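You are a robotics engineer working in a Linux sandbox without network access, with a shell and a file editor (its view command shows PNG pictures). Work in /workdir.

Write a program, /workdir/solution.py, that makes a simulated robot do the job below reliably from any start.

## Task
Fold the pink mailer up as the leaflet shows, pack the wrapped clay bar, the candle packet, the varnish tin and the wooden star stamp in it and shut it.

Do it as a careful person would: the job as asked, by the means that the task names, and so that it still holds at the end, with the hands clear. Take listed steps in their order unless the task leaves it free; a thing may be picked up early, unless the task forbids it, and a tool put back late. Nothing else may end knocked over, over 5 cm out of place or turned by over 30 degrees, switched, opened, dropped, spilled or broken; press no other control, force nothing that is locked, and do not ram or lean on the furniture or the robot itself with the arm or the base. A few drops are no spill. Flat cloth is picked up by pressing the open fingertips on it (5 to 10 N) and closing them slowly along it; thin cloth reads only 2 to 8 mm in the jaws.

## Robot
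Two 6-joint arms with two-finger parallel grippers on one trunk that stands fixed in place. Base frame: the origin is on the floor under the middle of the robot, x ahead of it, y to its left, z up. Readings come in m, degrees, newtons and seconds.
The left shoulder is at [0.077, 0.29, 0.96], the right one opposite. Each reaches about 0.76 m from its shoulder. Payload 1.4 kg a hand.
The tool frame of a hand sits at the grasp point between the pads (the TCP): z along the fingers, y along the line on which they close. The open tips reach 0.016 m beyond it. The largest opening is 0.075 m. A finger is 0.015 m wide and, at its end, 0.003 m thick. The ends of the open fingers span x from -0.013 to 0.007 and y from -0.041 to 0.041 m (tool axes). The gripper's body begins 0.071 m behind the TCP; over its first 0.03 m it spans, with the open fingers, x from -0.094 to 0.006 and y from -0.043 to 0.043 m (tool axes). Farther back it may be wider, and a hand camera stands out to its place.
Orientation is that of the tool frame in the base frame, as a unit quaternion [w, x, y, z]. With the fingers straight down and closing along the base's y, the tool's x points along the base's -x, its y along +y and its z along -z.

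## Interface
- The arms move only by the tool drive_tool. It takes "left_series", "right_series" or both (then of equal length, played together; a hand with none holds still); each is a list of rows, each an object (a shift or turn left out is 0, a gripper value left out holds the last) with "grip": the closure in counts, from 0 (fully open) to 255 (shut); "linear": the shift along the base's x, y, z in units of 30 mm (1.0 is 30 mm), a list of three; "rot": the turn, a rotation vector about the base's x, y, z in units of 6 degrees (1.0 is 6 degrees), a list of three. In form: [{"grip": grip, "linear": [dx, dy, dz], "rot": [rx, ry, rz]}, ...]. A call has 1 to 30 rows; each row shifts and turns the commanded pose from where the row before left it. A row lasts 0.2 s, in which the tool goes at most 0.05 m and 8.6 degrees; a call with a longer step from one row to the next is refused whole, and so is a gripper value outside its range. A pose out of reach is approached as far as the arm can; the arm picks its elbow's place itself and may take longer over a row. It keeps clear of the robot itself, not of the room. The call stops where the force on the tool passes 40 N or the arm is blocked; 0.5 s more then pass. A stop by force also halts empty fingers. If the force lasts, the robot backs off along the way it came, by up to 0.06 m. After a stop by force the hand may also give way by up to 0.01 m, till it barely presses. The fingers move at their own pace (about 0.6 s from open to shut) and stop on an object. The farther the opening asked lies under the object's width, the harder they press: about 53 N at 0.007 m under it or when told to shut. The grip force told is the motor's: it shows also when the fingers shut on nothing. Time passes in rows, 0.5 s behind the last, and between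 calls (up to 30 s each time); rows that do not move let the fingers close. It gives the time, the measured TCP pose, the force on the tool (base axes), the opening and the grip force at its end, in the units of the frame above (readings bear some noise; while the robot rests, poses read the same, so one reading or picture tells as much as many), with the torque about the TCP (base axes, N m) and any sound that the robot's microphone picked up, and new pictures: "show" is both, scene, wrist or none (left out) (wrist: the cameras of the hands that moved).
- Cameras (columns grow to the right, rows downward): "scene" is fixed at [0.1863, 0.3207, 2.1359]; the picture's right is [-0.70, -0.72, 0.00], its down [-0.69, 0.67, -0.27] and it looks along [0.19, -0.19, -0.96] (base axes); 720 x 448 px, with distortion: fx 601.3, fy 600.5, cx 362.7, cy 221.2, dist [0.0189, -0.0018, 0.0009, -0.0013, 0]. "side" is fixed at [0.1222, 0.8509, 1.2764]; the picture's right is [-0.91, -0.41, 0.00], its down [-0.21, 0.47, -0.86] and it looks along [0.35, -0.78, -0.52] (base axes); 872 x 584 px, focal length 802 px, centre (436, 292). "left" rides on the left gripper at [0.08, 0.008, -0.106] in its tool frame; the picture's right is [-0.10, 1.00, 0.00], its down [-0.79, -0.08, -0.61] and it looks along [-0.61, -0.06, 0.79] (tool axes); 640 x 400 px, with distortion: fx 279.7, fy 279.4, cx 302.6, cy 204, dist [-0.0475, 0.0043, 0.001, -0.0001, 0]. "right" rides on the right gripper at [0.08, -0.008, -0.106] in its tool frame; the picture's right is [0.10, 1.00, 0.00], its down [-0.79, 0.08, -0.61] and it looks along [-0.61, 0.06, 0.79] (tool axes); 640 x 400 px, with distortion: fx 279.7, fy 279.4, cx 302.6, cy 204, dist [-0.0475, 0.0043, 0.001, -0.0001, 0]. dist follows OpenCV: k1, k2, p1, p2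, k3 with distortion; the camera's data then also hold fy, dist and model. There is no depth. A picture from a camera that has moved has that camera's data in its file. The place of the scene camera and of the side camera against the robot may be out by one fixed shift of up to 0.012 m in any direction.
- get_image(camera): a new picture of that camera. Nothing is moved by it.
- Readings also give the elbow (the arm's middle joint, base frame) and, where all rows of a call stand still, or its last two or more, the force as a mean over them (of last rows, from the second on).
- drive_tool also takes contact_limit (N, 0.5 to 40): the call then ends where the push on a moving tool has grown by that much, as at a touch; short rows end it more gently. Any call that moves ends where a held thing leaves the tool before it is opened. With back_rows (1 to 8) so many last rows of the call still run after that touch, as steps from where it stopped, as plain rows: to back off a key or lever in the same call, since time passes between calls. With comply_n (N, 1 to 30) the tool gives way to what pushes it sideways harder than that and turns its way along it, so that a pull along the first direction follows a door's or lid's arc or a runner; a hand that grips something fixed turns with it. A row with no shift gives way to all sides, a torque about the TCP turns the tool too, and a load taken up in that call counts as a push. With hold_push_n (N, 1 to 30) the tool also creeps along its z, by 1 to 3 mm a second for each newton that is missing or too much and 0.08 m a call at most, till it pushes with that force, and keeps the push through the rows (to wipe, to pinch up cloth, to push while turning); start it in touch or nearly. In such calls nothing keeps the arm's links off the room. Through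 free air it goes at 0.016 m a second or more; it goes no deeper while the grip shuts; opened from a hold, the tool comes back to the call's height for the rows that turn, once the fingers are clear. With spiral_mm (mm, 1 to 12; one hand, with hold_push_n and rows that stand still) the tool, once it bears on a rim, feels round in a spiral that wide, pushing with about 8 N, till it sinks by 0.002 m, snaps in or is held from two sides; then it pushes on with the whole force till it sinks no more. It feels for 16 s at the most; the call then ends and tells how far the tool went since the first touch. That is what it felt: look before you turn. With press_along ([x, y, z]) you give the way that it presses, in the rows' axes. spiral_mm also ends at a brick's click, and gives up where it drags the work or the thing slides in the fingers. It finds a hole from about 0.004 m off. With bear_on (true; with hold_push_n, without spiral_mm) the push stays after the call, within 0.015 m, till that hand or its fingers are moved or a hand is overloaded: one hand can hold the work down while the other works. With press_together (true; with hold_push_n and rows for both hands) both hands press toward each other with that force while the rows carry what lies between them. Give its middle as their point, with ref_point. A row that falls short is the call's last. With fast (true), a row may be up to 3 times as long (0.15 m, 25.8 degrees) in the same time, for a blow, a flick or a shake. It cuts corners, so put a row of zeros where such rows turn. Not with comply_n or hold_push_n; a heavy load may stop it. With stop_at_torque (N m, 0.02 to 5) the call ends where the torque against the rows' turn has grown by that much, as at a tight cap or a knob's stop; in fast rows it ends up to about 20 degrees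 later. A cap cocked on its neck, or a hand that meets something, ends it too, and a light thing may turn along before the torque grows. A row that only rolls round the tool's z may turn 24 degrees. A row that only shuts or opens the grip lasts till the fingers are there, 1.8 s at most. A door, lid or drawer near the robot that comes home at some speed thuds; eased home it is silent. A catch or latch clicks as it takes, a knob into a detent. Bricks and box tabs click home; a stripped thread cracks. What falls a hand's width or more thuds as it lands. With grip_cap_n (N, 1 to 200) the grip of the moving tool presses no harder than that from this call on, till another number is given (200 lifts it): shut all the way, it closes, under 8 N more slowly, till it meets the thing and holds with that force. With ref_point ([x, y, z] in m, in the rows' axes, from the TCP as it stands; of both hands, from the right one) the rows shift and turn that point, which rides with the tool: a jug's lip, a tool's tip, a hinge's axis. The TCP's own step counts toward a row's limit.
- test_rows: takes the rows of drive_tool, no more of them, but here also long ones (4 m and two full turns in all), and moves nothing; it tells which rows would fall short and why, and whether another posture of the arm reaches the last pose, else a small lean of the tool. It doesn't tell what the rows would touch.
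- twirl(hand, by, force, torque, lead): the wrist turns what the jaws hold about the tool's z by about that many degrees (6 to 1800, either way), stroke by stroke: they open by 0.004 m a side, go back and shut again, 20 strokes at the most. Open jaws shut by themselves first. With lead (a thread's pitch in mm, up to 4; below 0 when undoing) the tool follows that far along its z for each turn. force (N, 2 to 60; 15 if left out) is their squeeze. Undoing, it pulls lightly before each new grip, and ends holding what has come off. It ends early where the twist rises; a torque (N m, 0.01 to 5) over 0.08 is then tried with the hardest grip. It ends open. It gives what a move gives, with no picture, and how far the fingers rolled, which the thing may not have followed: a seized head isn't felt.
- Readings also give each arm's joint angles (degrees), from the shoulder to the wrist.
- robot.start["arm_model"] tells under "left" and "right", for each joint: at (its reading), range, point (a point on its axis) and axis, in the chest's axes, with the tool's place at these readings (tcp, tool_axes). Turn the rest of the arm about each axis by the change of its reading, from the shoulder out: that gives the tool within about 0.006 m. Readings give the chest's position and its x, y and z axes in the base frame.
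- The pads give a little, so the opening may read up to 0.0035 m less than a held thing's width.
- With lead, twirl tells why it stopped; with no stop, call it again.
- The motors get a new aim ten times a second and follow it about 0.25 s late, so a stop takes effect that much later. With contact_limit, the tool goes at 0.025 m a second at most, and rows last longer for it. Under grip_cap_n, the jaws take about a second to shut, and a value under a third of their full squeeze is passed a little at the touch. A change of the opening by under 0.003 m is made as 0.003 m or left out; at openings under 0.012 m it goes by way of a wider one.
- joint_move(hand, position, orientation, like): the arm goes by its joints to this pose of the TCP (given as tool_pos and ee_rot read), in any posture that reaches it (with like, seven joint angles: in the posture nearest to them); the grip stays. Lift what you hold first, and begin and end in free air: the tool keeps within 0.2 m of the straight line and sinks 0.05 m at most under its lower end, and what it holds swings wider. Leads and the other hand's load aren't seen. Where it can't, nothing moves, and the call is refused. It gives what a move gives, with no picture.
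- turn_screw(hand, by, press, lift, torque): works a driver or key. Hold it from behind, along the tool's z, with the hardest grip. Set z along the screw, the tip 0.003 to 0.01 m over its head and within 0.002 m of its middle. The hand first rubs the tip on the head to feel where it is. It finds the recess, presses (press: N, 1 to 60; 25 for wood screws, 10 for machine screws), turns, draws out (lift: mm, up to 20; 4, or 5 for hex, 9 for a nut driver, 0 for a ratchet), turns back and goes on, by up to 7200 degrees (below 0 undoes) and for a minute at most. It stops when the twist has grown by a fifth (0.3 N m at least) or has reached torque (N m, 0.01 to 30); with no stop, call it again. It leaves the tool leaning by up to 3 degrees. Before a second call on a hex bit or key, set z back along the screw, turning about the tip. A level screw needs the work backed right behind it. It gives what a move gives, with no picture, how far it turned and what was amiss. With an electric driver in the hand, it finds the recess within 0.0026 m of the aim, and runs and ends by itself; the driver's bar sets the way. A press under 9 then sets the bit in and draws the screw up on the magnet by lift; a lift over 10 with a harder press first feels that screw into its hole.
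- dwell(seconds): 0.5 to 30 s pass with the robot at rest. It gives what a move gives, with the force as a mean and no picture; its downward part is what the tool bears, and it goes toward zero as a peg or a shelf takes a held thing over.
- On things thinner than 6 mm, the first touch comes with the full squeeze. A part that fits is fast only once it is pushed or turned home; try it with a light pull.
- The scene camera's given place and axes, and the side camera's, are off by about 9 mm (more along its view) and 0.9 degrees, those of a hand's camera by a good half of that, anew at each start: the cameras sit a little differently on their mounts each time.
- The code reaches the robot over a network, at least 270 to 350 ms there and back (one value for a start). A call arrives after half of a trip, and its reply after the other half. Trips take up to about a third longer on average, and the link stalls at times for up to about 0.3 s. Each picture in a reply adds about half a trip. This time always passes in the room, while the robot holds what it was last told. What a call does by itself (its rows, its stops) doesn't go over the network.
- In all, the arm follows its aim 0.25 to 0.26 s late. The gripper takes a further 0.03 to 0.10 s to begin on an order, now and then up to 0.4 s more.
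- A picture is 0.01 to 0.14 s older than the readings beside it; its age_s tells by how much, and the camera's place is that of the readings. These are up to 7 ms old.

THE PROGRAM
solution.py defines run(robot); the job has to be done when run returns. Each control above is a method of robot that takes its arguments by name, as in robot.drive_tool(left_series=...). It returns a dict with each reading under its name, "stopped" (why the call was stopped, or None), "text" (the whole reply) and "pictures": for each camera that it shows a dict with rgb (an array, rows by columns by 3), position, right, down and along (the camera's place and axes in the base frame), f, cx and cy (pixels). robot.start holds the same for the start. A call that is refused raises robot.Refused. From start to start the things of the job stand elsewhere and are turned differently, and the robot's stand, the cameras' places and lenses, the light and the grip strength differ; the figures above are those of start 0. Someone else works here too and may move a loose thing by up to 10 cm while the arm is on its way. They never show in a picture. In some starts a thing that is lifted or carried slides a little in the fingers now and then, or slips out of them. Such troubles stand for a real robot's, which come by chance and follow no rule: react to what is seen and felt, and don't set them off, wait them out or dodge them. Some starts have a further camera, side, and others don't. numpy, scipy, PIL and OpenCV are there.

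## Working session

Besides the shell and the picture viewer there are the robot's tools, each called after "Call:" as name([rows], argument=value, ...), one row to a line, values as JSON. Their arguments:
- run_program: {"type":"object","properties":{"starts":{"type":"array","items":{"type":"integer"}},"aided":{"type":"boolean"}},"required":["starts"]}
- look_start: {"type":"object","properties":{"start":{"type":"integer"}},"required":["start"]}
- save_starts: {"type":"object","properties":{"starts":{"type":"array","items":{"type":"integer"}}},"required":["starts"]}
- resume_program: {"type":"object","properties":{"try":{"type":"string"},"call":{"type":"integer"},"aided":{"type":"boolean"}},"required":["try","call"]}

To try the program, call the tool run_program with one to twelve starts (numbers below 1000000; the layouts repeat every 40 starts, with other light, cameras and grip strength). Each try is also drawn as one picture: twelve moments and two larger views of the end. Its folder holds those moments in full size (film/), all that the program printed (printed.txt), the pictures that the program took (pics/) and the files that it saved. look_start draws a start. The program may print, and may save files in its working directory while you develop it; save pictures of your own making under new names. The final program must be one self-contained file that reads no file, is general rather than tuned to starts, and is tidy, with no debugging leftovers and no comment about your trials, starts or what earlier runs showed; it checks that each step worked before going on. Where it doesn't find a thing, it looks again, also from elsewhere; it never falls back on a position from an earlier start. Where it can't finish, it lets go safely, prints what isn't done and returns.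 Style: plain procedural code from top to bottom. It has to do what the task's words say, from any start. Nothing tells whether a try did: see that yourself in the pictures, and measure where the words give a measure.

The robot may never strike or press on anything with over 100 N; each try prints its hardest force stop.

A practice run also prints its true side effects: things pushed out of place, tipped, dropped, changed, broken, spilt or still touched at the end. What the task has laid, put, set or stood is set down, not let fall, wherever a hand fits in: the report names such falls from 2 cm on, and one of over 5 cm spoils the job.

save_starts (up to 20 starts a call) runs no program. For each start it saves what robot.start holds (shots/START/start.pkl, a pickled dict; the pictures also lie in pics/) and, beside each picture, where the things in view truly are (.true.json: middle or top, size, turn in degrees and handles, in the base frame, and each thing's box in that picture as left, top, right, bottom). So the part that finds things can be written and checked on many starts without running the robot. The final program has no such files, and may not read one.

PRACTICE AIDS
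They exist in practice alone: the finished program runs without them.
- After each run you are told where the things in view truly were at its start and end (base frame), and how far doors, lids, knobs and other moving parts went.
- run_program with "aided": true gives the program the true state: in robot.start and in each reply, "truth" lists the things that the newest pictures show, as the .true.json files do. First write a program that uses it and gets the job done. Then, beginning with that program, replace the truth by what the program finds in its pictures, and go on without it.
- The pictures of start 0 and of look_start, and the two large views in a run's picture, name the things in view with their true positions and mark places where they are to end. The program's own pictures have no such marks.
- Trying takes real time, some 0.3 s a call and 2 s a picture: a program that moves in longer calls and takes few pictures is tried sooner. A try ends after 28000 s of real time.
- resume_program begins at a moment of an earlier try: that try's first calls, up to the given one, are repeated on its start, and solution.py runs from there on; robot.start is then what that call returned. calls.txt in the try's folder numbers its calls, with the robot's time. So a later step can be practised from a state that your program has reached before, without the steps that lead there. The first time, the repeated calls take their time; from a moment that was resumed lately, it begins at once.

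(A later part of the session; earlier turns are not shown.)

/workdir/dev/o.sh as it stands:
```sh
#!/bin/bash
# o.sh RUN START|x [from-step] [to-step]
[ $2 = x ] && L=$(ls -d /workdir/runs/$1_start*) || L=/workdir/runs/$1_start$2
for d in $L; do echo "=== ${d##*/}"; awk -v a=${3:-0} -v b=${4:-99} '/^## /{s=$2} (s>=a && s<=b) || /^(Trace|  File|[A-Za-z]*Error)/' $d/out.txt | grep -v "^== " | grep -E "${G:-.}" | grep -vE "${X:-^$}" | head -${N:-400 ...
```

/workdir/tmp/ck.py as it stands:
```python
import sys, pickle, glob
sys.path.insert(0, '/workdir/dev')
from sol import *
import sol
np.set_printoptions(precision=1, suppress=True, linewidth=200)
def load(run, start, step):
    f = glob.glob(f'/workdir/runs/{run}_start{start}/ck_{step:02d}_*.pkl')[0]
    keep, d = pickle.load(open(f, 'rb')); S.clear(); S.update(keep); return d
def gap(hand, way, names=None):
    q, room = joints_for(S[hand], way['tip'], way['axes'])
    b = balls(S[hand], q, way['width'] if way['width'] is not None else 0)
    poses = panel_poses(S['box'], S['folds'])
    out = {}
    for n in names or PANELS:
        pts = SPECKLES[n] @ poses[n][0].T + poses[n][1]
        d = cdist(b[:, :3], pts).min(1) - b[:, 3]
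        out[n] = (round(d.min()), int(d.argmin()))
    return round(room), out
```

```bash
cd /workdir; grep -n "Setback\|^== " runs/094_start154/out.txt | cut -c1-200; echo; grep -n "Setback\|^== " runs/094_start127/out.txt | cut -c1-200; echo;  grep -n "Setback\|^== " runs/094_start120/out.txt | cut -c1-200; echo;  grep -n "Setback\|^== " runs/094_start119/out.txt | cut -c1-200
```

```text
4:== 01 call 63 clock 120 cpu 12
12:== 02 call 78 clock 151 cpu 13
20:== 03 call 95 clock 182 cpu 14
22:== 04 call 97 clock 184 cpu 14
24:== 05 call 99 clock 186 cpu 14
32:== 06 call 194 clock 387 cpu 40
43:== 07 call 230 clock 474 cpu 43
55:== 08 call 282 clock 583 cpu 46
65:== 09 call 324 clock 672 cpu 48
71:Setback: a move was cut short: out of reach
83:Setback: the ears do not come level
94:Setback: a move was cut short: out of reach
106:Setback: a move was cut short: out of reach
118:Setback: a move was cut short: out of reach

4:== 01 call 64 clock 122 cpu 12
6:Setback: there is no way to move the clay bar
10:Setback: there is no way to move the clay bar
21:== 02 call 156 clock 268 cpu 17
29:== 03 call 171 clock 300 cpu 18
37:== 04 call 186 clock 330 cpu 19
39:== 05 call 188 clock 332 cpu 19
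46:== 06 call 276 clock 522 cpu 42
57:== 07 call 310 clock 608 cpu 45
69:== 08 call 362 clock 720 cpu 48
79:== 09 call 407 clock 814 cpu 51
85:Setback: a move was cut short: out of reach
96:Setback: the ears do not come level
105:Setback: the jaws have missed the ears

4:== 01 call 66 clock 124 cpu 12
6:== 02 call 68 clock 127 cpu 12
14:== 03 call 83 clock 155 cpu 13
22:== 04 call 98 clock 186 cpu 14
24:== 05 call 100 clock 188 cpu 14
30:== 06 call 180 clock 362 cpu 38
41:== 07 call 214 clock 447 cpu 41
53:== 08 call 266 clock 558 cpu 44
63:== 09 call 308 clock 648 cpu 47
78:== 10 call 361 clock 758 cpu 50
90:== 11 call 401 clock 842 cpu 52
101:Setback: the clay bar does not lie clear of the walls
105:Setback: the clay bar is not in sight
109:Setback: there is no way to move the clay bar
113:Setback: there is no way to move the clay bar
117:Setback: there is no way to move the clay bar

4:== 01 call 63 clock 115 cpu 11
12:== 02 call 78 clock 144 cpu 12
20:== 03 call 96 clock 178 cpu 13
22:== 04 call 98 clock 180 cpu 13
24:== 05 call 100 clock 182 cpu 13
30:== 06 call 183 clock 353 cpu 37
41:== 07 call 217 clock 437 cpu 39
53:== 08 call 269 clock 547 cpu 42
63:== 09 call 312 clock 636 cpu 45
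78:== 10 call 365 clock 744 cpu 48
90:== 11 call 405 clock 828 cpu 50
101:== 12 call 429 clock 876 cpu 52
112:== 13 call 454 clock 923 cpu 53
123:== 14 call 478 clock 972 cpu 54
134:== 15 call 503 clock 1020 cpu 56
136:== 16 call 508 clock 1024 cpu 56
164:== 17 call 576 clock 1146 cpu 60
185:Setback: the lid has not stayed shut
191:Setback: the lid has not stayed shut
197:Setback: the lid has not stayed shut
203:Setback: the lid has not stayed shut
209:Setback: the lid has not stayed shut
```

```bash
cd /workdir; W=260 dev/o.sh 094 154 9 9 | head -60; W=260 dev/o.sh 094 127 9 9 | head -40; W=260 dev/o.sh 094 116 9 9 | head -20
```

```text
=== 094_start154
## 9 lock_side left
[331] inspect v15 err[0.7 -0.4 -0.9] LBE+7 || [409.9 2.8 -89.6] F=89 B=67 LFE=93 LBE=83 LO=42 RFE=93
[338] light g13.3 |r [91 16 26] e[-1 0 -1] F[0 2 -3] w2.5 | 
[342] firm 5 g54.6 |r [89 5 6] e[-2 -2 2] F[0 1 -12] w2.1 | dM[0 1 -1] F=89 LFE=93 LBE=83 LO=42 RFE=91 RBE=90 RO=42
 ! 345 drive_tool left hand out of reach, approached as far as the arm can: row 1 (row 1: the arm would meet the other arm; short by 0.022 m and 2.0 degrees)
Setback: a move was cut short: out of reach
 at lock_side:1906>hold_by_ears:1893>release:1672
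[346] setback |l [-46 -57 24] e[0 0 0] F[-24 -12 80] w38.0 |r [88 5 6] e[0 0 0] F[0 1 -12] w2.1 | dM[0 1 -1] F=89 LFE=93 LBE=83 LO=42 RFE=91 RBE=90 RO=42
 ! 351 drive_tool left hand out of reach, approached as far as the arm can: row 1 (row 1: the arm would meet the other arm; short by 0.01 m and 0.0 degrees)
 ! 352 drive_tool right hand out of reach, approached as far as the arm can: row 6 (row 6: the arm would meet the robot's body; short by 0.011 m and 0.0 degrees)
 ! 354 drive_tool right hand out of reach, approached as far as the arm can: row 1 (row 1: the arm would meet the robot's body; short by 0.013 m and 1.0 degrees)
[365] inspect v16 err[0.3 0.8 -0.7] LFE+17 LBE+7 || [373.3 -47.5 -103.6] F=71 B=64 LID=-31 LFE=73 LBE=83 LO=39 RFE=92
[368] unmoved -717 [-3.6 -3.3 0 ]
[370] pinch front wall |l [-47 -53 28] e[3 5 2] F[-1 -1 1] w2.1 | 
[378] inspect v17 err[0.1 -0.8 -0.3] LFE+8 LBE+7 || [394 -3.3 -90.6] F=87 B=64 LFE=82 LBE=83 LO=35 RFE=92
[381] nudge |r [88 87 52] e[12 22 22] F[-9 -1 -6] w0.0 | dM[17 11 -1] F=90 LFE=86 LBE=83 LO=35 RBE=83 RO=43
[389] light g13.5 |r [80 16 29] e[-12 0 3] F[1 3 -5] w2.5 | 
Setback: the ears do not come level
 at lock_side:1906>hold_by_ears:1892>clamp_ears:1820
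[396] setback |l [-63 -65 24] e[-9 -5 -1] F[1 0 -12] w2.1 |r [77 8 16] e[-13 1 12] F[-1 8 -33] w2.5 | dM[15 7 -1] F=90 B=64 LFE=86 LO=35 RFE=96 RBE=90 RO=32
[410] inspect v18 err[-0.6 0.6 -0 ] LBE+7 || [372.9 2.5 -96.6] F=79 B=64 LID=-31 LFE=88 LBE=83 LO=35 RFE=93
[413] unmoved -508 [-2.4 -5.1 0 ]
[415] pinch front wall |l [-48 -54 26] e[2 3 0] F[-1 0 1] w2.1 | 
[423] inspect v19 err[0.1 -0.6 -0.4] LBE+7 || [391.9 3.6 -89.6] F=88 B=64 LFE=88 LBE=83 LO=35 RFE=93
[426] nudge |r [86 78 61] e[10 13 31] F[-12 2 -9] w0.0 | dM[5 4 1] t3 F=92 LFE=88 LBE=83 LO=35 RBE=93 RO=72 RT=-42 RI=-14
[434] light g13.2 |r [89 15 27] e[-3 -1 1] F[0 2 -3] w2.3 | 
[440] firm 12 g54.9 |r [86 5 6] e[-5 -2 2] F[0 2 -15] w2.1 | dM[7 2 -1] F=89 LFE=88 LBE=83 LO=35 RFE=88 RBE=88 RO=37 RT=-19
 ! 443 drive_tool left hand out of reach, approached as far as the arm can: row 1 (row 1: the arm would meet the other arm; short by 0.026 m and 1.0 degrees)
Setback: a move was cut short: out of reach
 at lock_side:1906>hold_by_ears:1893>release:1672
[444] setback |l [-49 -55 24] e[0 0 0] F[-25 -14 85] w38.0 |r [86 5 6] e[0 0 0] F[0 2 -15] w2.1 | dM[7 2 -1] F=89 LFE=88 LBE=83 LO=35 RFE=88 RBE=88 RO=37 RT=-19
 ! 449 drive_tool left hand out of reach, approached as far as the arm can: row 1 (row 1: the arm would meet the other arm; short by 0.012 m and 0.0 degrees)
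 ! 450 drive_tool right hand out of reach, approached as far as the arm can: row 4 (row 4: the arm would meet the robot's body; short by 0.009 m and 0.0 degrees)
 ! 451 drive_tool left hand out of reach, approached as far as the arm can: row 4 (row 4: the arm would meet the other arm; short by 0.012 m and 0.0 degrees)
 ! 452 drive_tool right hand out of reach, approached as far as the arm can: row 1 (row 1: the arm would meet the robot's body; short by 0.015 m and 1.0 degrees)
 ! 453 drive_tool left hand out of reach, approached as far as the arm can: row 1 (row 1: the arm would meet the other arm; short by 0.021 m and 1.0 degrees)
 ! 454 drive_tool right hand out of reach, approached as far as the arm can: row 1 (row 1: the arm would meet the robot's body; short by 0.022 m and 1.0 degrees)
 ! 455 drive_tool left hand out of reach, approached as far as the arm can: row 1 (row 1: the arm would meet the other arm; short by 0.019 m and 1.0 degrees)
 ! 456 drive_tool right hand out of reach, approached as far as the arm can: row 1 (row 1: the arm would meet the robot's body; short by 0.015 m and 1.0 degrees)
 ! 458 drive_tool right hand out of reach, approached as far as the arm can: row 1 (row 1: the arm would meet the robot's body; short by 0.041 m and 1.0 degrees)
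Setback: a move was cut short: out of reach
 at stand_aside:1044>travel:564
[459] setback |l [-469 -124 253] e[0 0 0] F[-2 1 -11] w50.2 |r [103 -36 7] e[0 0 0] F[46 366 -609] w35.9 | dM[-19 18 5] F=77 B=68 LID=-30 LFE=88 RFE=88 RBE=83 RO=6 RT=-12
 ! 463 drive_tool right hand out of reach, approached as far as the arm can: row 1 (row 1: the arm would meet the robot's body; short by 0.013 m and 1.0 degrees)
 ! 464 drive_tool right hand out of reach, approached as far as the arm can: row 1 (row 1: the arm would meet the robot's body; short by 0.015 m and 1.0 degrees)
[473] inspect v20 err[2.1 0.2 0.2] LBE+7 || [362.1 -24.6 -96.6] F=76 B=67 LID=-30 LFE=88 LBE=83 LO=36
[476] unmoved -262 [-6.2 -1.6 0 ]
[478] pinch front wall |l [-50 -57 25] e[0 0 0] F[-1 -1 2] w2.1 | 
[486] inspect v21 err[0.8 0.2 -0.6] LBE+7 RBE+7 || [407 0.8 -90.6] F=88 B=66 LFE=88 LBE=83 LO=36 RFE=88 RBE=83 RT=-17
[493] light g14.2 |r [92 15 27] e[0 -2 0] F[0 2 -3] w2.5 | 
[499] firm 12 g55.3 |r [87 6 8] e[-3 -1 4] F[0 3 -16] w2.1 | dM[1 0 -2] F=89 LFE=88 LBE=83 LO=36 RFE=93 RBE=93 RO=18 RT=-17
 ! 502 drive_tool left hand out of reach, approached as far as the arm can: row 1 (row 1: the arm would meet the other arm; short by 0.016 m and 1.0 degrees)
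Setback: a move was cut short: out of reach
 at lock_side:1906>hold_by_ears:1893>release:1672
[503] setback |l [-49 -57 23] e[0 0 0] F[-24 -12 84] w38.0 |r [87 6 8] e[0 0 0] F[0 3 -16] w2.1 | dM[1 0 -2] F=89 LFE=88 LBE=83 LO=36 RFE=93 RBE=93 RO=18 RT=-17
stopped early
=== 094_start127
## 9 lock_side right
[411] inspect v19 err[0.6 0.8 -0 ] RBE+14 || [426.4 6.4 -87 ] F=87 B=70 LFE=93 RFE=93 RBE=76 RO=37
[418] light g14.4 |l [-91 16 26] e[1 2 -1] F[0 -1 1] w2.5 | 
[422] firm 5 g55.0 |l [-91 8 8] e[0 2 4] F[1 1 -13] w2.2 | dM[-1 1 0] F=88 LFE=91 LBE=91 LO=41 RFE=93 RBE=82 RO=36
 ! 423 drive_tool right hand out of reach, approached as far as the arm can: row 3 (row 3: the arm would meet the other arm; short by 0.005 m and 1.0 degrees)
Setback: a move was cut short: out of reach
 at lock_side:1906>hold_by_ears:1893>release:1669
[424] setback |l [-91 8 8] e[0 0 0] F[1 1 -13] w2.2 |r [51 -58 26] e[0 0 0] F[-1 1 -3] w2.2 | dM[-1 1 0] F=88 LFE=91 LBE=91 LO=41 RFE=93 RBE=82 RO=36
 ! 429 drive_tool left hand out of reach, approached as far as the arm can: row 10 (row 10: the arm would meet the robot's body; short by 0.009 m and 0.0 degrees)
 ! 431 drive_tool left hand out of reach, approached as far as the arm can: row 2 (row 2: the arm would meet the robot's body; short by 0.004 m and 0.0 degrees)
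[440] inspect v20 err[1.6 2.8 -0.2] LFE+6 LBE+9 LO+8 || [392.2 49 -61 ] F=67 B=64 LID=-31 LFE=84 LBE=80 LO=36
[444] unmoved -92 [0.2 0.2 0 ]
[446] pinch front wall |r [48 -52 28] e[-2 5 3] F[0 -1 1] w2.2 | 
[454] inspect v21 err[1.3 -0.6 0.3] RFE+10 RBE+14 LFE+6 || [428.4 3.3 -87 ] F=85 B=64 LFE=84 RFE=80 RBE=75 RO=32
[457] nudge |l [-78 72 38] e[-2 8 8] F[3 -3 -2] w0.0 | dM[1 13 -4] t2 F=90 B=66 LID=-31 LBE=80 LO=48 RFE=84 RO=32
[465] light g14.0 |l [-90 16 26] e[3 0 -1] F[0 2 -3] w2.5 | 
Setback: the ears do not come level
 at lock_side:1906>hold_by_ears:1892>clamp_ears:1820
[472] setback |l [-92 12 18] e[-2 5 14] F[1 4 -32] w2.9 |r [51 -67 25] e[2 -2 0] F[1 0 -10] w2.2 | dM[-4 9 0] F=88 B=65 LFE=89 LBE=92 LO=38 RFE=84 RO=32
[485] inspect v22 err[0.9 1.6 0.2] RFE+6 LFE+8 LBE+9 || [421.3 -1.5 -87 ] F=79 B=65 LID=-31 LFE=82 LBE=80 LO=23 RFE=84
[488] unmoved -190 [1.8 -2.1 0 ]
[490] pinch front wall |r [52 -55 26] e[2 2 1] F[0 -1 0] w2.2 | 
[498] inspect v23 err[1.5 1.2 0.4] RFE+6 RBE+14 LFE+8 || [424.3 -1.6 -88 ] F=87 B=65 LFE=82 RFE=84 RBE=75 RO=33
[501] nudge |l [-97 88 42] e[-21 23 12] F[10 -2 -4] w0.0 | dM[-23 15 2] F=90 LBE=80 LO=23 RFE=85 RBE=75 RO=33
[509] light g42.7 |l [-82 26 22] e[19 17 16] F[-2 -3 -1] w0.0 | 
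Setback: the jaws have missed the ears
 at lock_side:1906>hold_by_ears:1892>clamp_ears:1812
[510] setback |l [-82 26 22] e[19 17 16] F[-2 -3 -1] w0.0 |r [64 -69 23] e[16 -9 -3] F[-2 0 -12] w2.2 | dM[-18 9 2] F=89 B=53 LFE=78 LBE=85 LO=20 RFE=86 RO=33
stopped early
=== 094_start116
## 9 lock_side left
[320] inspect v14 err[-1.7 1.5 -0.6] LBE+10 || [435.6 -3.6 -90.2] F=88 B=69 LFE=93 LBE=80 LO=39 RFE=94
[327] light g14.6 |r [91 15 25] e[-1 0 -1] F[0 2 -3] w2.4 | 
[332] firm 8 g60.3 |r [89 6 6] e[-1 0 2] F[0 1 -12] w2.2 | dM[0 -2 -1] F=88 LFE=93 LBE=81 LO=38 RFE=92 RBE=92 RO=42
[339] inspect v15 err[-0.3 1.9 -0.3] || [435.6 -2.6 -90.2] F=88 B=87 RFE=92 RBE=91 RO=42
[339] back 84.3 | 
[347] over |l [-69 0 36] e[3 0 -2] F[-1 -1 -1] w47.2 | dM[-2 -1 0] LFE=92 LBE=90 LO=90 LT=99 LI=24 RFE=91 RBE=91 RO=42
[350] roll |l [-82 4 22] e[2 4 4] F[0 1 -10] w24.4 | dM[-2 -1 0] LFE=91 LBE=90 LO=90 LT=98 LI=60 RFE=91 RBE=91 RO=42
[352] shut |l [-88 4 23] e[3 4 5] F[0 1 -5] w8.4 | dM[-3 -1 0] LFE=90 LBE=90 LO=90 LT=70 LI=110 RFE=92 RBE=91 RO=42
[354] light g13.4 |l [-88 4 23] e[3 5 5] F[0 0 -2] w9.0 | 
 ! 355 drive_tool heard: click, click
[356] slide g10.1 |l [-89 5 7] e[2 5 -7] F[-1 -3 10] w9.2 | dM[-2 -1 0] LFE=90 LBE=90 LO=90 LT=85 LI=95 RFE=91 RBE=91 RO=42
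[359] seat |l [-90 -2 59] e[-1 -2 -2] F[0 1 -21] w0.0 | dM[-2 0 0] LFE=90 LBE=90 LO=90 LT=90 LI=90 RFE=91 RBE=91 RO=42
[369] inspect v16 err[0.2 2.3 -0.3] || [434.6 -11.6 -89.2] F=88 B=87 LID=-29 LFE=90 LBE=90 LO=90 LT=89 LI=90
```

```bash
cd /workdir; W=260 dev/o.sh 094 120 11 11; W=260 dev/o.sh 094 119 17 17; W=260 dev/o.sh 094 127 0 2
```

```text
=== 094_start120
## 11 pack clay bar
[406] inspect v18 err[0.7 2.2 0.7] || [429.2 8.7 -90 ] F=89 B=89 LID=-30 LFE=90 LBE=90 LO=90 LT=88 LI=91
[410] item v19 clay bar left [544.1 461 -47.1] err[0.9 3.3 -0.1]
[412] down |l [-451 123 13] e[0 1 4] F[-1 1 -5] w74.9 | 
[414] grip |l [-451 122 12] e[0 0 3] F[-1 1 -5] w61.6 | 
[415] carried |l [-216 -10 48] e[-1 -3 -2] F[1 0 1] w61.6 | 
[416] unmoved 641 [6.1 -6.9 0 ]
[417] carried |l [-29 25 42] e[-1 -2 0] F[1 1 -4] w61.6 | 
[418] set |l [-29 23 12] e[-3 -6 -2] F[1 1 -6] w61.6 | 
[423] packed clay bar [93.8 468.2] 33 true [-31.7 18.6 12 ] 0
Setback: the clay bar does not lie clear of the walls
 at pack:2183
[424] setback |l [-464 -165 245] e[-3 -1 5] F[1 1 -6] w72.8 |r [476 -179 242] e[-3 -3 2] F[0 0 0] w29.9 | dM[-1 1 1] 
[434] inspect v20 err[0.7 1.8 0.6] || [429.2 9.7 -90 ] F=89 B=89 LID=-31 LFE=90 LBE=90 LO=90 LT=88 LI=91
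Setback: the clay bar is not in sight
 at pack:2172>look_for:1216
[475] setback |l [-292 -31 173] e[-1 0 -1] F[1 0 0] w72.8 |r [316 4 174] e[0 1 -1] F[-1 1 4] w74.6 | dM[-2 1 1] LFE=90 LBE=90 LO=90 LT=88 LI=91 RBE=90 RO=90 RT=89
[486] inspect v21 err[0.3 1 0.5] || [429.2 9.7 -90 ] F=89 B=89 LID=-31 LFE=90 LBE=90 LO=90 LT=88 LI=91
Setback: there is no way to move the clay bar
 at pack:2175>park:1339>pick_up:1255>plan_parking:1335
[489] setback |l [-459 -166 242] e[2 0 3] F[0 -1 -2] w72.8 |r [480 -173 243] e[1 0 3] F[0 0 -3] w74.6 | dM[-1 0 1] 
[499] inspect v22 err[0.9 1.5 0.7] || [429.2 9.7 -90 ] F=89 B=89 LID=-31 LFE=90 LBE=90 LO=90 LT=88 LI=91
Setback: there is no way to move the clay bar
 at pack:2175>park:1339>pick_up:1255>plan_parking:1335
[502] setback |l [-460 -164 244] e[1 1 4] F[0 0 -4] w72.8 |r [480 -175 243] e[1 1 3] F[0 0 -2] w74.6 | dM[-1 1 1] 
[513] inspect v23 err[0.4 1.1 0.5] || [429.2 9.7 -90 ] F=89 B=89 LID=-31 LFE=90 LBE=90 LO=90 LT=88 LI=91
Setback: there is no way to move the clay bar
 at pack:2175>park:1339>pick_up:1255>plan_parking:1335
[516] setback |l [-462 -165 243] e[-1 1 3] F[0 0 -4] w72.8 |r [480 -174 242] e[1 0 2] F[0 0 -2] w74.6 | dM[-1 0 1] 
stopped early
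=== 094_start119
## 17 shut_lid
[579] prop |l [-3 100 12] e[-7 7 -4] F[3 -1 -18] w65.2 | dM[2 1 0] B=91 LID=-9 LBE=90 LO=90 LT=88 LI=92 LW=104 RBE=90 RI=90 RW=100
[583] close (8, 76) [-0 0 0] |r [-3 42 179] e[2 2 -1] F[0 -1 -1] w44.6 | dM[2 1 0] B=91 LID=6 TK=78 LBE=90 LO=90 LT=88 LI=92 LW=104 RBE=90 RW=100
[585] close (20, 84) [-0 -0 0] |r [-4 17 163] e[1 2 -1] F[-2 1 -4] w44.6 | dM[2 1 0] B=91 LID=19 TK=87 LBE=90 LO=90 LT=88 LI=92 LW=103 RBE=90 RW=100
[587] close (34, 92) [-0.5 -0.1 0.1] |r [-3 2 140] e[1 9 1] F[-2 2 -6] w47.5 | dM[2 1 0] B=91 LID=21 TK=107 LBE=90 LO=90 LI=92 LW=103 RBE=90 RT=89 RW=100
[589] close (42, 102) [-0.8 -0 -0.2] |r [-2 -9 128] e[2 7 4] F[-2 4 -8] w41.8 | dM[1 5 0] F=90 B=91 LID=30 TK=116 LBE=90 LT=88 LW=103 RBE=90 RT=89 RW=100
[591] close (48, 112) [-1.2 0.2 -0.5] |r [-2 -11 118] e[3 7 5] F[-3 5 -9] w38.9 | dM[1 -3 0] F=90 B=91 LID=40 TK=116 LBE=90 LI=92 LW=103 RBE=90 RT=89 RW=100
[593] close (55, 113) [-1.4 0.4 -0.8] |r [-2 -19 106] e[3 5 3] F[-3 6 -9] w38.9 | dM[1 -3 0] F=90 B=91 LID=49 TK=116 LBE=90 LT=88 LW=103 RT=89 RI=90 RW=100
[595] close (62, 113) [-1.6 0.5 -0.8] |r [-2 -25 93] e[3 3 1] F[-3 5 -7] w38.9 | dM[1 -3 0] F=90 B=91 LID=58 TK=115 LBE=90 LW=103 RFE=90 RT=89 RI=90 RW=100
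[597] close (68, 113) [-1.7 0.6 -0.6] |r [-2 -30 82] e[3 1 -2] F[-3 5 -7] w38.9 | dM[1 -3 0] F=90 B=91 LID=67 TK=113 LBE=90 LW=103 RFE=90 RT=89 RI=90 RW=100
[599] close (71, 113) [-1.9 0.8 -0.6] |r [-2 -30 78] e[2 1 -1] F[-4 8 -10] w39.2 | dM[1 -3 0] F=90 B=91 LID=70 TK=113 LBE=90 LW=103 RFE=90 RT=89 RI=90 RW=100
[601] press (71, -33, 0, 5.5) |r [0 -34 74] e[3 -3 -4] F[-1 1 -6] w39.2 | dM[0 -1 0] F=90 B=91 LID=73 TK=110 LBE=90 LW=103 RFE=90 RT=89 RI=90 RW=100
[603] press (71, -27, 4, 5.5) |r [4 -45 65] e[6 -12 -14] F[1 -2 -1] w43.9 | dM[0 1 0] F=90 B=91 LID=82 TK=97 LBE=90 LW=103 RFE=90 RT=89 RI=90 RW=100
[605] press (72, -20, 9, 5.5) |r [4 -48 64] e[6 -12 -15] F[1 -2 0] w48.2 | dM[-1 3 0] F=90 B=91 LID=83 TK=96 LBE=90 LW=103 RFE=90 RT=89 RI=90 RW=100
[607] press (75, -12, 14, 6) |r [4 -50 64] e[7 -10 -15] F[1 -2 1] w53.3 | dM[-1 3 0] F=90 B=91 LID=86 TK=94 LBE=90 LW=103 RFE=90 RT=89 RI=90 RW=100
[609] press (82, -4, 20, 8) |r [5 -52 60] e[7 -7 -14] F[1 -1 -2] w59.0 | dM[-1 3 0] F=89 B=91 LID=91 TK=88 LBE=90 RFE=90 RO=90 RT=89 RI=90 RW=100
[611] press (90, 0, 24, 12) |r [5 -53 60] e[7 -5 -5] F[0 0 -8] w63.0 | dM[-1 2 0] F=89 B=91 LID=92 TK=88 LBE=90 RFE=90 RO=90 RT=89 RI=90 RW=100
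[613] pressed |r [-1 -41 142] e[1 6 -3] F[1 -2 3] w63.4 | dM[-1 2 0] F=89 B=91 LID=92 TK=88 LBE=90 LO=90 LT=88 LI=92 LW=103 RBE=90
[615] home |r [0 -44 57] e[5 -5 -6] F[-1 1 -18] w0.0 | dM[-1 2 0] F=89 B=91 LID=92 TK=88 LBE=90 LW=103 RFE=90 RT=89 RI=90 RW=100
[623] inspect v29 err[7.7 -0.7 -0 ] LID-10 TK+8 || [430.5 -0.8 -70.5] F=89 B=91 LID=92 TK=88 RFE=90 RBE=90 RO=90 RT=89 RI=90 RW=100
Setback: the lid has not stayed shut
 at shut_lid:2123
[624] setback |l [-505 -8 240] e[-1 3 0] F[-1 -1 0] w65.9 |r [155 19 122] e[3 1 3] F[0 0 -3] w74.9 | dM[3 7 0] F=89 B=91 LID=92 TK=88 RFE=90 RBE=90 RO=90 RT=89 RI=90 RW=100
[634] inspect v30 err[3.3 5.1 0.9] LID-7 TK+7 || [430.5 -0.8 -70.5] F=89 B=91 LID=92 TK=88 LFE=90 LBE=90 LO=90 LT=88 LI=92 LW=103
[638] home |r [-5 -47 57] e[1 -8 -6] F[0 1 -14] w0.0 | dM[-4 5 1] F=89 LID=92 TK=88 LFE=90 LT=88 LI=92 LW=103 RFE=90 RT=89 RW=100
[645] inspect v31 err[7.7 0.2 0.1] LID-11 TK+8 || [430.5 -0.8 -70.5] F=89 B=91 LID=92 TK=88 RFE=90 RBE=90 RO=90 RT=89 RI=90 RW=100
Setback: the lid has not stayed shut
 at shut_lid:2123
[646] setback |l [-501 -10 240] e[2 0 0] F[0 -1 2] w74.9 |r [154 18 121] e[5 -3 2] F[0 -1 1] w74.9 | dM[2 7 0] F=89 B=91 LID=92 TK=88 RFE=90 RBE=90 RO=90 RT=89 RI=90 RW=100
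[656] inspect v32 err[-0.1 2.6 1.1] LID-9 TK+10 || [430.5 -0.8 -70.5] F=89 B=91 LID=92 TK=88 LFE=90 LBE=90 LO=90 LT=88 LI=92 LW=103
[660] home |r [-4 -47 57] e[1 -8 -6] F[0 1 -14] w0.0 | dM[-2 1 1] F=89 LID=92 TK=88 LFE=90 LT=88 LW=103 RFE=90 RT=89 RI=90 RW=100
[666] inspect v33 err[7.3 0.7 0.1] LID-11 TK+8 || [430.5 -0.8 -70.5] F=89 B=91 LID=92 TK=88 RFE=90 RBE=90 RO=90 RT=89 RI=90 RW=100
Setback: the lid has not stayed shut
 at shut_lid:2123
[667] setback |l [-502 -10 245] e[1 0 5] F[0 0 -4] w74.9 |r [154 13 123] e[3 -3 3] F[0 0 0] w74.9 | dM[2 7 0] F=89 B=91 LID=92 TK=88 RFE=90 RBE=90 RO=90 RT=89 RI=90 RW=100
[679] inspect v34 err[2.8 5.6 0.9] LID-7 TK+7 || [430.5 -0.8 -70.5] F=89 B=91 LID=92 TK=88 LFE=90 LBE=90 LO=90 LT=88 LI=92 LW=103
[683] home |r [-4 -45 57] e[2 -7 -6] F[0 1 -15] w0.0 | dM[-4 5 1] F=89 LID=92 TK=88 LFE=90 LT=88 LI=92 LW=103 RFE=90 RT=89 RW=100
[688] inspect v35 err[7.2 1.1 0.1] LID-11 TK+7 || [430.5 -0.8 -70.5] F=89 B=91 LID=92 TK=88 RFE=90 RBE=90 RO=90 RT=89 RI=90 RW=100
Setback: the lid has not stayed shut
 at shut_lid:2123
[689] setback |l [-502 -7 244] e[1 3 4] F[0 0 -5] w74.9 |r [153 18 121] e[3 -2 1] F[-1 0 -1] w74.9 | dM[1 7 0] F=89 B=91 LID=92 TK=88 RFE=90 RBE=90 RO=90 RT=89 RI=90 RW=100
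[699] inspect v36 err[0.6 4.3 1 ] LID-8 || [430.5 -0.8 -70.5] F=89 B=91 LID=92 TK=88 LFE=90 LBE=90 LO=90 LT=88 LI=92 LW=103
[703] home |r [-5 -45 57] e[1 -6 -6] F[0 1 -14] w0.0 | dM[-4 2 1] F=89 LID=92 TK=88 LFE=90 LT=88 LI=92 LW=103 RFE=90 RT=89 RW=100
[709] inspect v37 err[7.7 0 -0.1] LID-11 TK+8 || [430.5 -0.8 -70.5] F=89 B=91 LID=92 TK=88 RFE=90 RBE=90 RO=90 RT=89 RI=90 RW=100
Setback: the lid has not stayed shut
 at shut_lid:2123
[710] setback |l [-501 -12 241] e[2 -1 1] F[0 -1 1] w74.9 |r [153 16 122] e[4 -2 3] F[-1 0 -3] w74.9 | dM[3 7 0] F=89 B=91 LID=92 TK=88 RFE=90 RBE=90 RO=90 RT=89 RI=90 RW=100
stopped early
=== 094_start127
## 0 get_ready
survey [462 -36.3 -68.6] true [463 -25 -67] l168:0.8 l190:0.8 l195:0.8 l170:0.6 l176:0.5 l142:0.6 l151:0.8 r149:0.8 r165:0.7 r151:0.6 r136:0.5 r189:0.6 r158:0.7 r128:0.6 tips ['left', 'right']
edge 305.0 leaflet [769.5 -31.5 -5 ] B [440 -65 0] A [425 0 -90] {'cla': array([892., 131., 60]), 'can': array([569., 229., -63]), 'var': array([589., -281., 14]), 'sta': array([530., -352., -34])}
## 1 clear_away clay bar
Setback: there is no way to move the clay bar
 at clear_away:2154>park:1339>pick_up:1255>plan_parking:1335
[66] setback |l [-544 -5 242] e[1 -1 2] F[0 1 -2] w74.9 |r [330 -346 243] e[0 0 3] F[0 0 -1] w74.9 | dM[0 0 0] 
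[78] inspect v1 err[0.1 1.5 0 ] || [462 -36.3 -68.6] 
Setback: there is no way to move the clay bar
 at clear_away:2154>park:1339>pick_up:1255>plan_parking:1335
[81] setback |l [-546 2 247] e[-3 6 7] F[0 0 -6] w74.9 |r [331 -347 240] e[0 0 0] F[0 0 1] w74.9 | dM[-1 1 0] 
[91] inspect v2 err[0.6 1.5 -0 ] || [462 -36.3 -68.6] 
[138] item v3 clay bar right None true[429.4 223.7 -116.6]
[145] item v4 clay bar left [429.6 225.4 63.7] err[0.2 1.6 0.3]
[147] down |l [-255 67 9] e[2 3 1] F[-1 1 -5] w68.0 | 
[149] grip |l [-255 67 9] e[2 3 0] F[-1 0 -5] w39.6 | 
[150] carried |l [-407 105 33] e[0 1 -2] F[0 1 -5] w39.6 | 
[151] set |l [-407 104 9] e[0 0 1] F[0 1 -8] w39.6 | 
[155] item v5 clay bar left [414.5 382.4 57.7] err[1.8 5.2 0.3]
## 2 clear_away candle packet
[160] item v6 candle packet left [569.1 230.4 -64.4] err[-1.4 1.7 0.3]
[162] down |l [-207 197 12] e[-1 4 3] F[1 0 -5] w57.6 | 
[164] grip |l [-206 196 11] e[0 3 3] F[1 0 -5] w29.5 | 
[165] carried |l [-346 207 36] e[-1 -1 -1] F[0 1 -4] w29.5 | 
[166] set |l [-344 209 12] e[-1 1 2] F[0 1 -7] w29.5 | 
[170] item v7 candle packet left [533.6 363.6 52.7] err[1.4 4.8 0.3]
```

```bash
cd /workdir; cat tmp/v1.py; ls runs/094_start120/pics | tail -60 | tr '\n' ' '; echo; ls runs/094_start127/pics | head -60 | tr '\n' ' '; ls runs/094_start120 | tr '\n' ' '; cat dev/mosaic.py
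```

```text
import sys, os; sys.path.insert(0,'/workdir/tmp')
from ck import *
import time
AB={'front':'F','back':'B','lid':'LID','tuck':'TK'}
for s_ in HANDS: AB.update({f'{s_} front ear':s_[0].upper()+'FE',f'{s_} back ear':s_[0].upper()+'BE',f'{s_} wall':s_[0].upper()+'O',f'{s_} top':s_[0].upper()+'T',f'{s_} inner':s_[0].upper()+'I',f'{s_} wing':s_[0].upper()+'W'})
def unpack(v):
    v = dict(v, rgb=cv2.imdecode(v['png'], 1)[:, :, ::-1].copy(), hidden=cv2.imdecode(v['hid'], 0))
    return with_colours(v)
def dumps(pattern, steps):
    for f in sorted(glob.glob(f'/workdir/runs/{pattern}/v_*_inspect.pkl')):
        d = pickle.load(open(f, 'rb'))
        if d['step'] in steps: d['run'] = f.split('/')[-2]; d['name'] = f.split('/')[-2][4:] + ' ' + f.split('_')[-2]; yield d
def show(d, seen, names=None):
    if not seen: print(d['name'], d['step'], 'NONE'); return
    e = change_to(seen[0], d['truth'][0]); e[:2] = e[:2] @ about_z(seen[0][2])[:2, :2]
    print(d['name'], d['step'], e, ' '.join(f"{AB[n]}={seen[1][n]:.0f}/{d['truth'][1].get(n, np.nan):.0f}" for n in names or d['doubtful'] if n in seen[1]))
if __name__ == '__main__':
    for d in dumps('083_*', [6]):
        if set(d['doubtful']) != {'back', 'lid', 'front'}: continue
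        S.update(box=d['box'], folds=dict(front=78.0, back=70.0, lid=-26.0, tuck=0.0))
        show(d, recognise([unpack(v) for v in d['views']], d['doubtful'], range(-30, 35, 5)))
    for d in dumps('083_*', [16, 17]):
        f = dict(d['folds']); f.update({n: 90.0 for n in f if n not in ('lid', 'tuck', 'left wing', 'right wing')})
        S.update(box=d['box'], folds=f)
        show(d, recognise([unpack(v) for v in d['views']], d['doubtful'], range(-30, 35, 5)), ['lid', 'tuck', 'left wing', 'right wing'])
491_left.json 491_left.png 492_left.json 492_left.png 494_left.json 494_left.png 495_left.json 495_left.png 497_left.json 497_left.png 498_left.json 498_left.png 501_right.json 501_right.png 502_right.json 502_right.png 504_right.json 504_right.png 505_right.json 505_right.png 507_right.json 507_right.png 508_right.json 508_right.png 509_scene.json 509_scene.png 517_left.json 517_left.png 518_left.json 518_left.png 519_left.json 519_left.png 520_scene.json 520_scene.png 522_scene.json 522_scene.png 523_scene.json 523_scene.png 531_left.json 531_left.png 532_left.json 532_left.png 533_scene.json 533_scene.png 535_scene.json 535_scene.png 536_scene.json 536_scene.png 544_left.json 544_left.png 545_left.json 545_left.png 546_left.json 546_left.png 547_scene.json 547_scene.png 549_scene.json 549_scene.png 550_scene.json 550_scene.png 
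000_left.json 000_left.png 000_right.json 000_right.png 000_scene.json 000_scene.png 000_side.json 000_side.png 006_scene.json 006_scene.png 007_scene.json 007_scene.png 009_left.json 009_left.png 011_left.json 011_left.png 012_left.json 012_left.png 015_left.json 015_left.png 016_left.json 016_left.png 019_left.json 019_left.png 020_left.json 020_left.png 023_left.json 023_left.png 024_left.json 024_left.png 027_left.json 027_left.png 028_left.json 028_left.png 029_left.json 029_left.png 032_left.json 032_left.png 033_left.json 033_left.png 036_left.json 036_left.png 037_left.json 037_left.png 038_scene.json 038_scene.png 042_right.json 042_right.png 043_right.json 043_right.png 046_right.json 046_right.png 047_right.json 047_right.png 050_right.json 050_right.png 051_right.json 051_right.png 054_right.json 054_right.png calls.txt ck_01_124.5.pkl ck_02_126.6.pkl ck_03_155.4.pkl ck_04_186.0.pkl ck_05_188.1.pkl ck_06_361.7.pkl ck_07_447.1.pkl ck_08_558.5.pkl ck_09_648.5.pkl ck_10_758.1.pkl ck_11_842.0.pkl film film.png out.txt pics printed.txt solution.py v_001_item.pkl v_002_item.pkl v_003_item.pkl v_004_item.pkl v_005_inspect.pkl v_006_inspect.pkl v_007_inspect.pkl v_008_inspect.pkl v_009_inspect.pkl v_010_inspect.pkl v_011_inspect.pkl v_012_inspect.pkl v_013_inspect.pkl v_014_inspect.pkl v_015_inspect.pkl v_016_inspect.pkl v_017_inspect.pkl v_018_inspect.pkl v_019_item.pkl v_020_inspect.pkl v_021_inspect.pkl v_022_inspect.pkl v_023_inspect.pkl import sys,cv2,numpy as np
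# usage: out cols scale [crop x0,y0,x1,y1 or -] files...
out,cols,sc,crop=sys.argv[1],int(sys.argv[2]),float(sys.argv[3]),sys.argv[4]
ims=[]
for f in sys.argv[5:]:
    im=cv2.imread(f)
    if crop!='-':
        a=[int(x) for x in crop.split(',')]; im=im[a[1]:a[3],a[0]:a[2]]
    im=cv2.resize(im,None,fx=sc,fy=sc,interpolation=cv2.INTER_AREA if sc<1 else cv2.INTER_CUBIC)
    cv2.putText(im,f.split('/')[-1][:-4],(4,16),0,0.55,(0,255,255),1,cv2.LINE_AA); ims.append(im)
H=max(i.shape[0] for i in ims);W=max(i.shape[1] for i in ims)
ims=[cv2.copyMakeBorder(i,0,H-i.shape[0],0,W-i.shape[1],0) for i in ims]
while len(ims)%cols: ims.append(np.zeros_like(ims[0]))
cv2.imwrite(out,np.vstack([np.hstack(ims[i:i+cols]) for i in range(0,len(ims),cols)]))
```

```bash
cd /workdir; ls runs/094_start120/pics | grep png | awk -F_ '$1>420 && $1<460' | tr '\n' ' '; grep -n "" runs/094_start120/calls.txt | sed -n 416,426p | cut -c1-120
```

```text
423_scene.png 431_left.png 432_left.png 433_scene.png 435_scene.png 438_left.png 439_scene.png 441_left.png 442_left.png 443_left.png 449_scene.png 456_scene.png 457_scene.png 416:416 868.0 s get_image
417:417 872.8 s drive_tool
418:418 875.7 s drive_tool
419:419 877.0 s drive_tool
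420:420 878.7 s drive_tool
421:421 881.2 s drive_tool
422:422 885.2 s drive_tool
423:423 885.6 s get_image
424:424 886.2 s get_image
425:425 887.7 s drive_tool
426:426 889.0 s drive_tool
```

```bash
cd /workdir; ls runs/094_start120/pics | grep png | awk -F_ '$1>=457 && $1<492' | tr '\n' ' '; P=runs/094_start120/pics; python3 dev/mosaic.py tmp/a.png 2 1 - $P/456_scene.png $P/443_left.png runs/094_start127/pics/007_scene.png runs/094_start127/pics/009_left.png
```

```text
457_scene.png 465_left.png 466_left.png 467_scene.png 469_scene.png 471_left.png 472_left.png 474_left.png 475_left.png 476_left.png 478_left.png 479_left.png 481_right.png 482_right.png 483_right.png 485_right.png 486_right.png 488_right.png 489_right.png 491_left.png 
```

View /workdir/tmp/a.png

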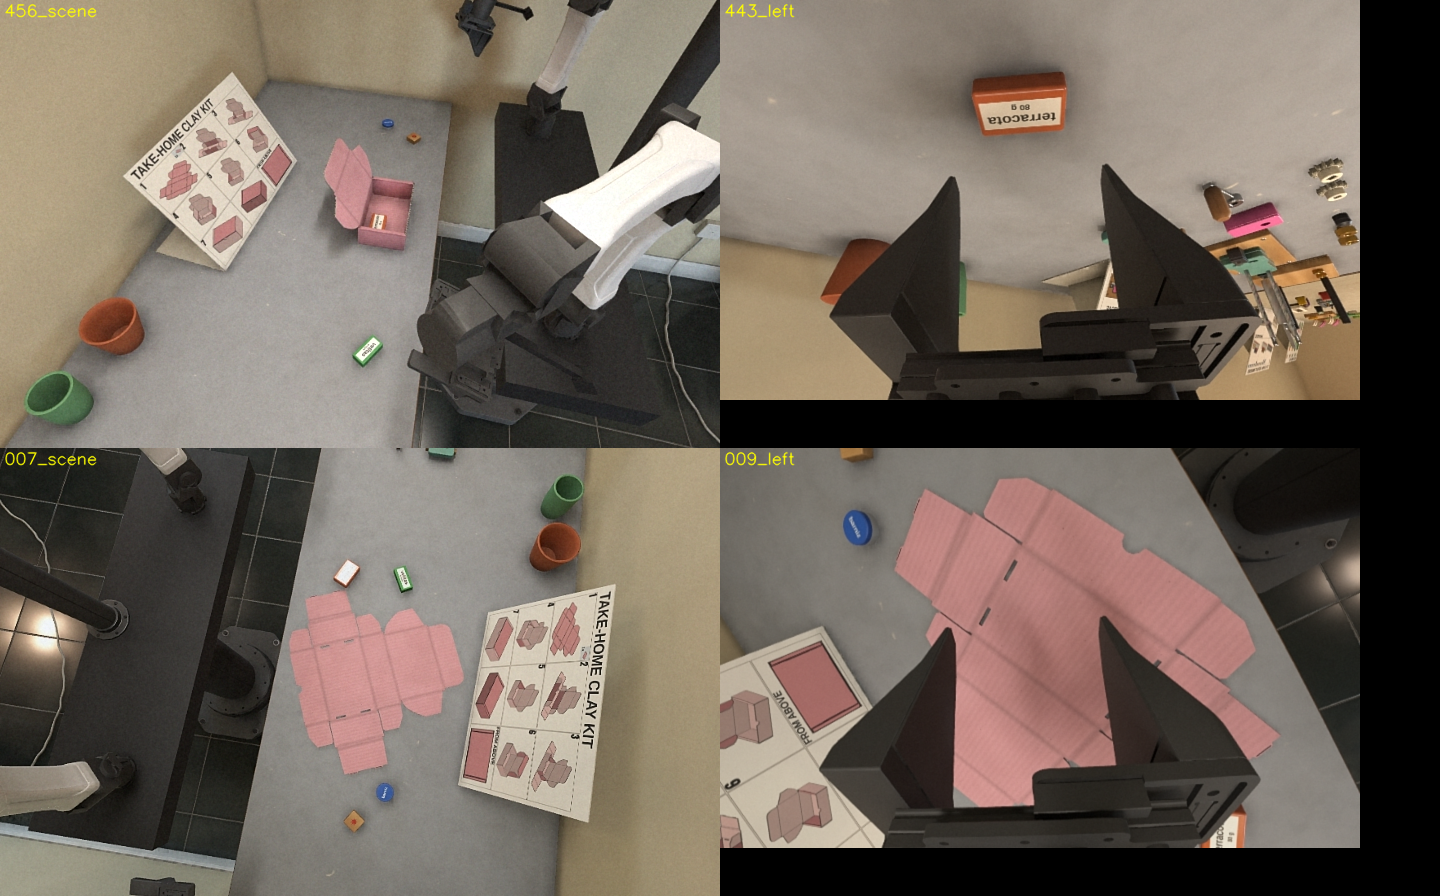

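```bash
cd /workdir; export OMP_NUM_THREADS=1 OPENBLAS_NUM_THREADS=1; cat tmp/v2.py; python3 tmp/v2.py runs/094_start119/v_029_inspect.pkl
```

```text
import sys; sys.path.insert(0,'/workdir/tmp')
from v1 import *
def overlay(d, seen, out):
    ims=[]
    for v in d['views']:
        v = unpack(v); im = cv2.resize(v['rgb'][:, :, ::-1].copy(), None, fx=2, fy=2)
        for (box, folds), col in ((seen, (0,255,0)),):
            poses = panel_poses(box, folds)
            idx, found, across = meet_edges(v, poses, v['pose'], 5)
            pts = project(v, rims(poses, v['pose'][0])[0])
            cs = cv2.findContours(cv2.resize(silhouette(v, poses), None, fx=2, fy=2, interpolation=0), cv2.RETR_LIST, cv2.CHAIN_APPROX_NONE)[0]
            cv2.drawContours(im, cs, -1, col, 1)
            for p in found: cv2.circle(im, (p*2).astype(int).tolist(), 2, (255,0,0), -1)
        c = (project(v, placed(seen[0], [0, 30, 40]))*2).astype(int); r = 200 if v['name']=='scene' else 330
        im = cv2.copyMakeBorder(im, 400,400,400,400, cv2.BORDER_CONSTANT)[c[1]+400-r:c[1]+400+r, c[0]+400-r:c[0]+400+r]
        ims.append(cv2.resize(im, (660, 660)))
    cv2.imwrite(out, np.hstack(ims))
if __name__ == '__main__':
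    d = pickle.load(open(sys.argv[1], 'rb')); print(d['box'], d['folds'], d['seen'], d['truth'])
    overlay(d, d['seen'], 'tmp/a.png')
[432.2   0.7 -70.4] {'back': 90.0, 'lid': 90.0, 'front': 89, 'tuck': 92.0, 'left front ear': 90.0, 'left back ear': 90.0, 'left wall': 90.0, 'right front ear': 90.0, 'right back ear': 90.0, 'right wall': 90.0, 'left top': 90.0, 'left inner': 90.0, 'right top': 90.0, 'right inner': 90.0, 'left wing': np.float64(104.2082099987141), 'right wing': np.float64(100.0)} (array([438.2,  -1.5, -70.5]), {'lid': np.float64(81.07251986486554), 'back': np.float64(95.83167890429544), 'front': np.float64(84.24657675427041), 'tuck': np.float64(95.80897154167411), 'left front ear': np.float64(89.99269812374118), 'left back ear': np.float64(90.00242671642773), 'left wall': np.float64(84.67207382081594), 'right front ear': np.float64(89.9276582374098), 'right back ear': np.float64(90.14406556295755), 'right wall': np.float64(90.51764522446798), 'left top': np.float64(89.76936225116533), 'left inner': np.float64(90.02624848526095), 'right top': np.float64(91.20157137679675), 'right inner': np.float64(90.99086563890185), 'left wing': np.float64(104.22881599246021), 'right wing': np.float64(100.0)}) (array([430.5,  -0.8, -70.5]), {'front': 89.4, 'back': 90.9, 'lid': 91.5, 'tuck': 88.1, 'right front ear': 89.5, 'right back ear': 89.5, 'right wall': 89.5, 'right top': 89.0, 'right inner': 90.3, 'right wing': 99.9})
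```

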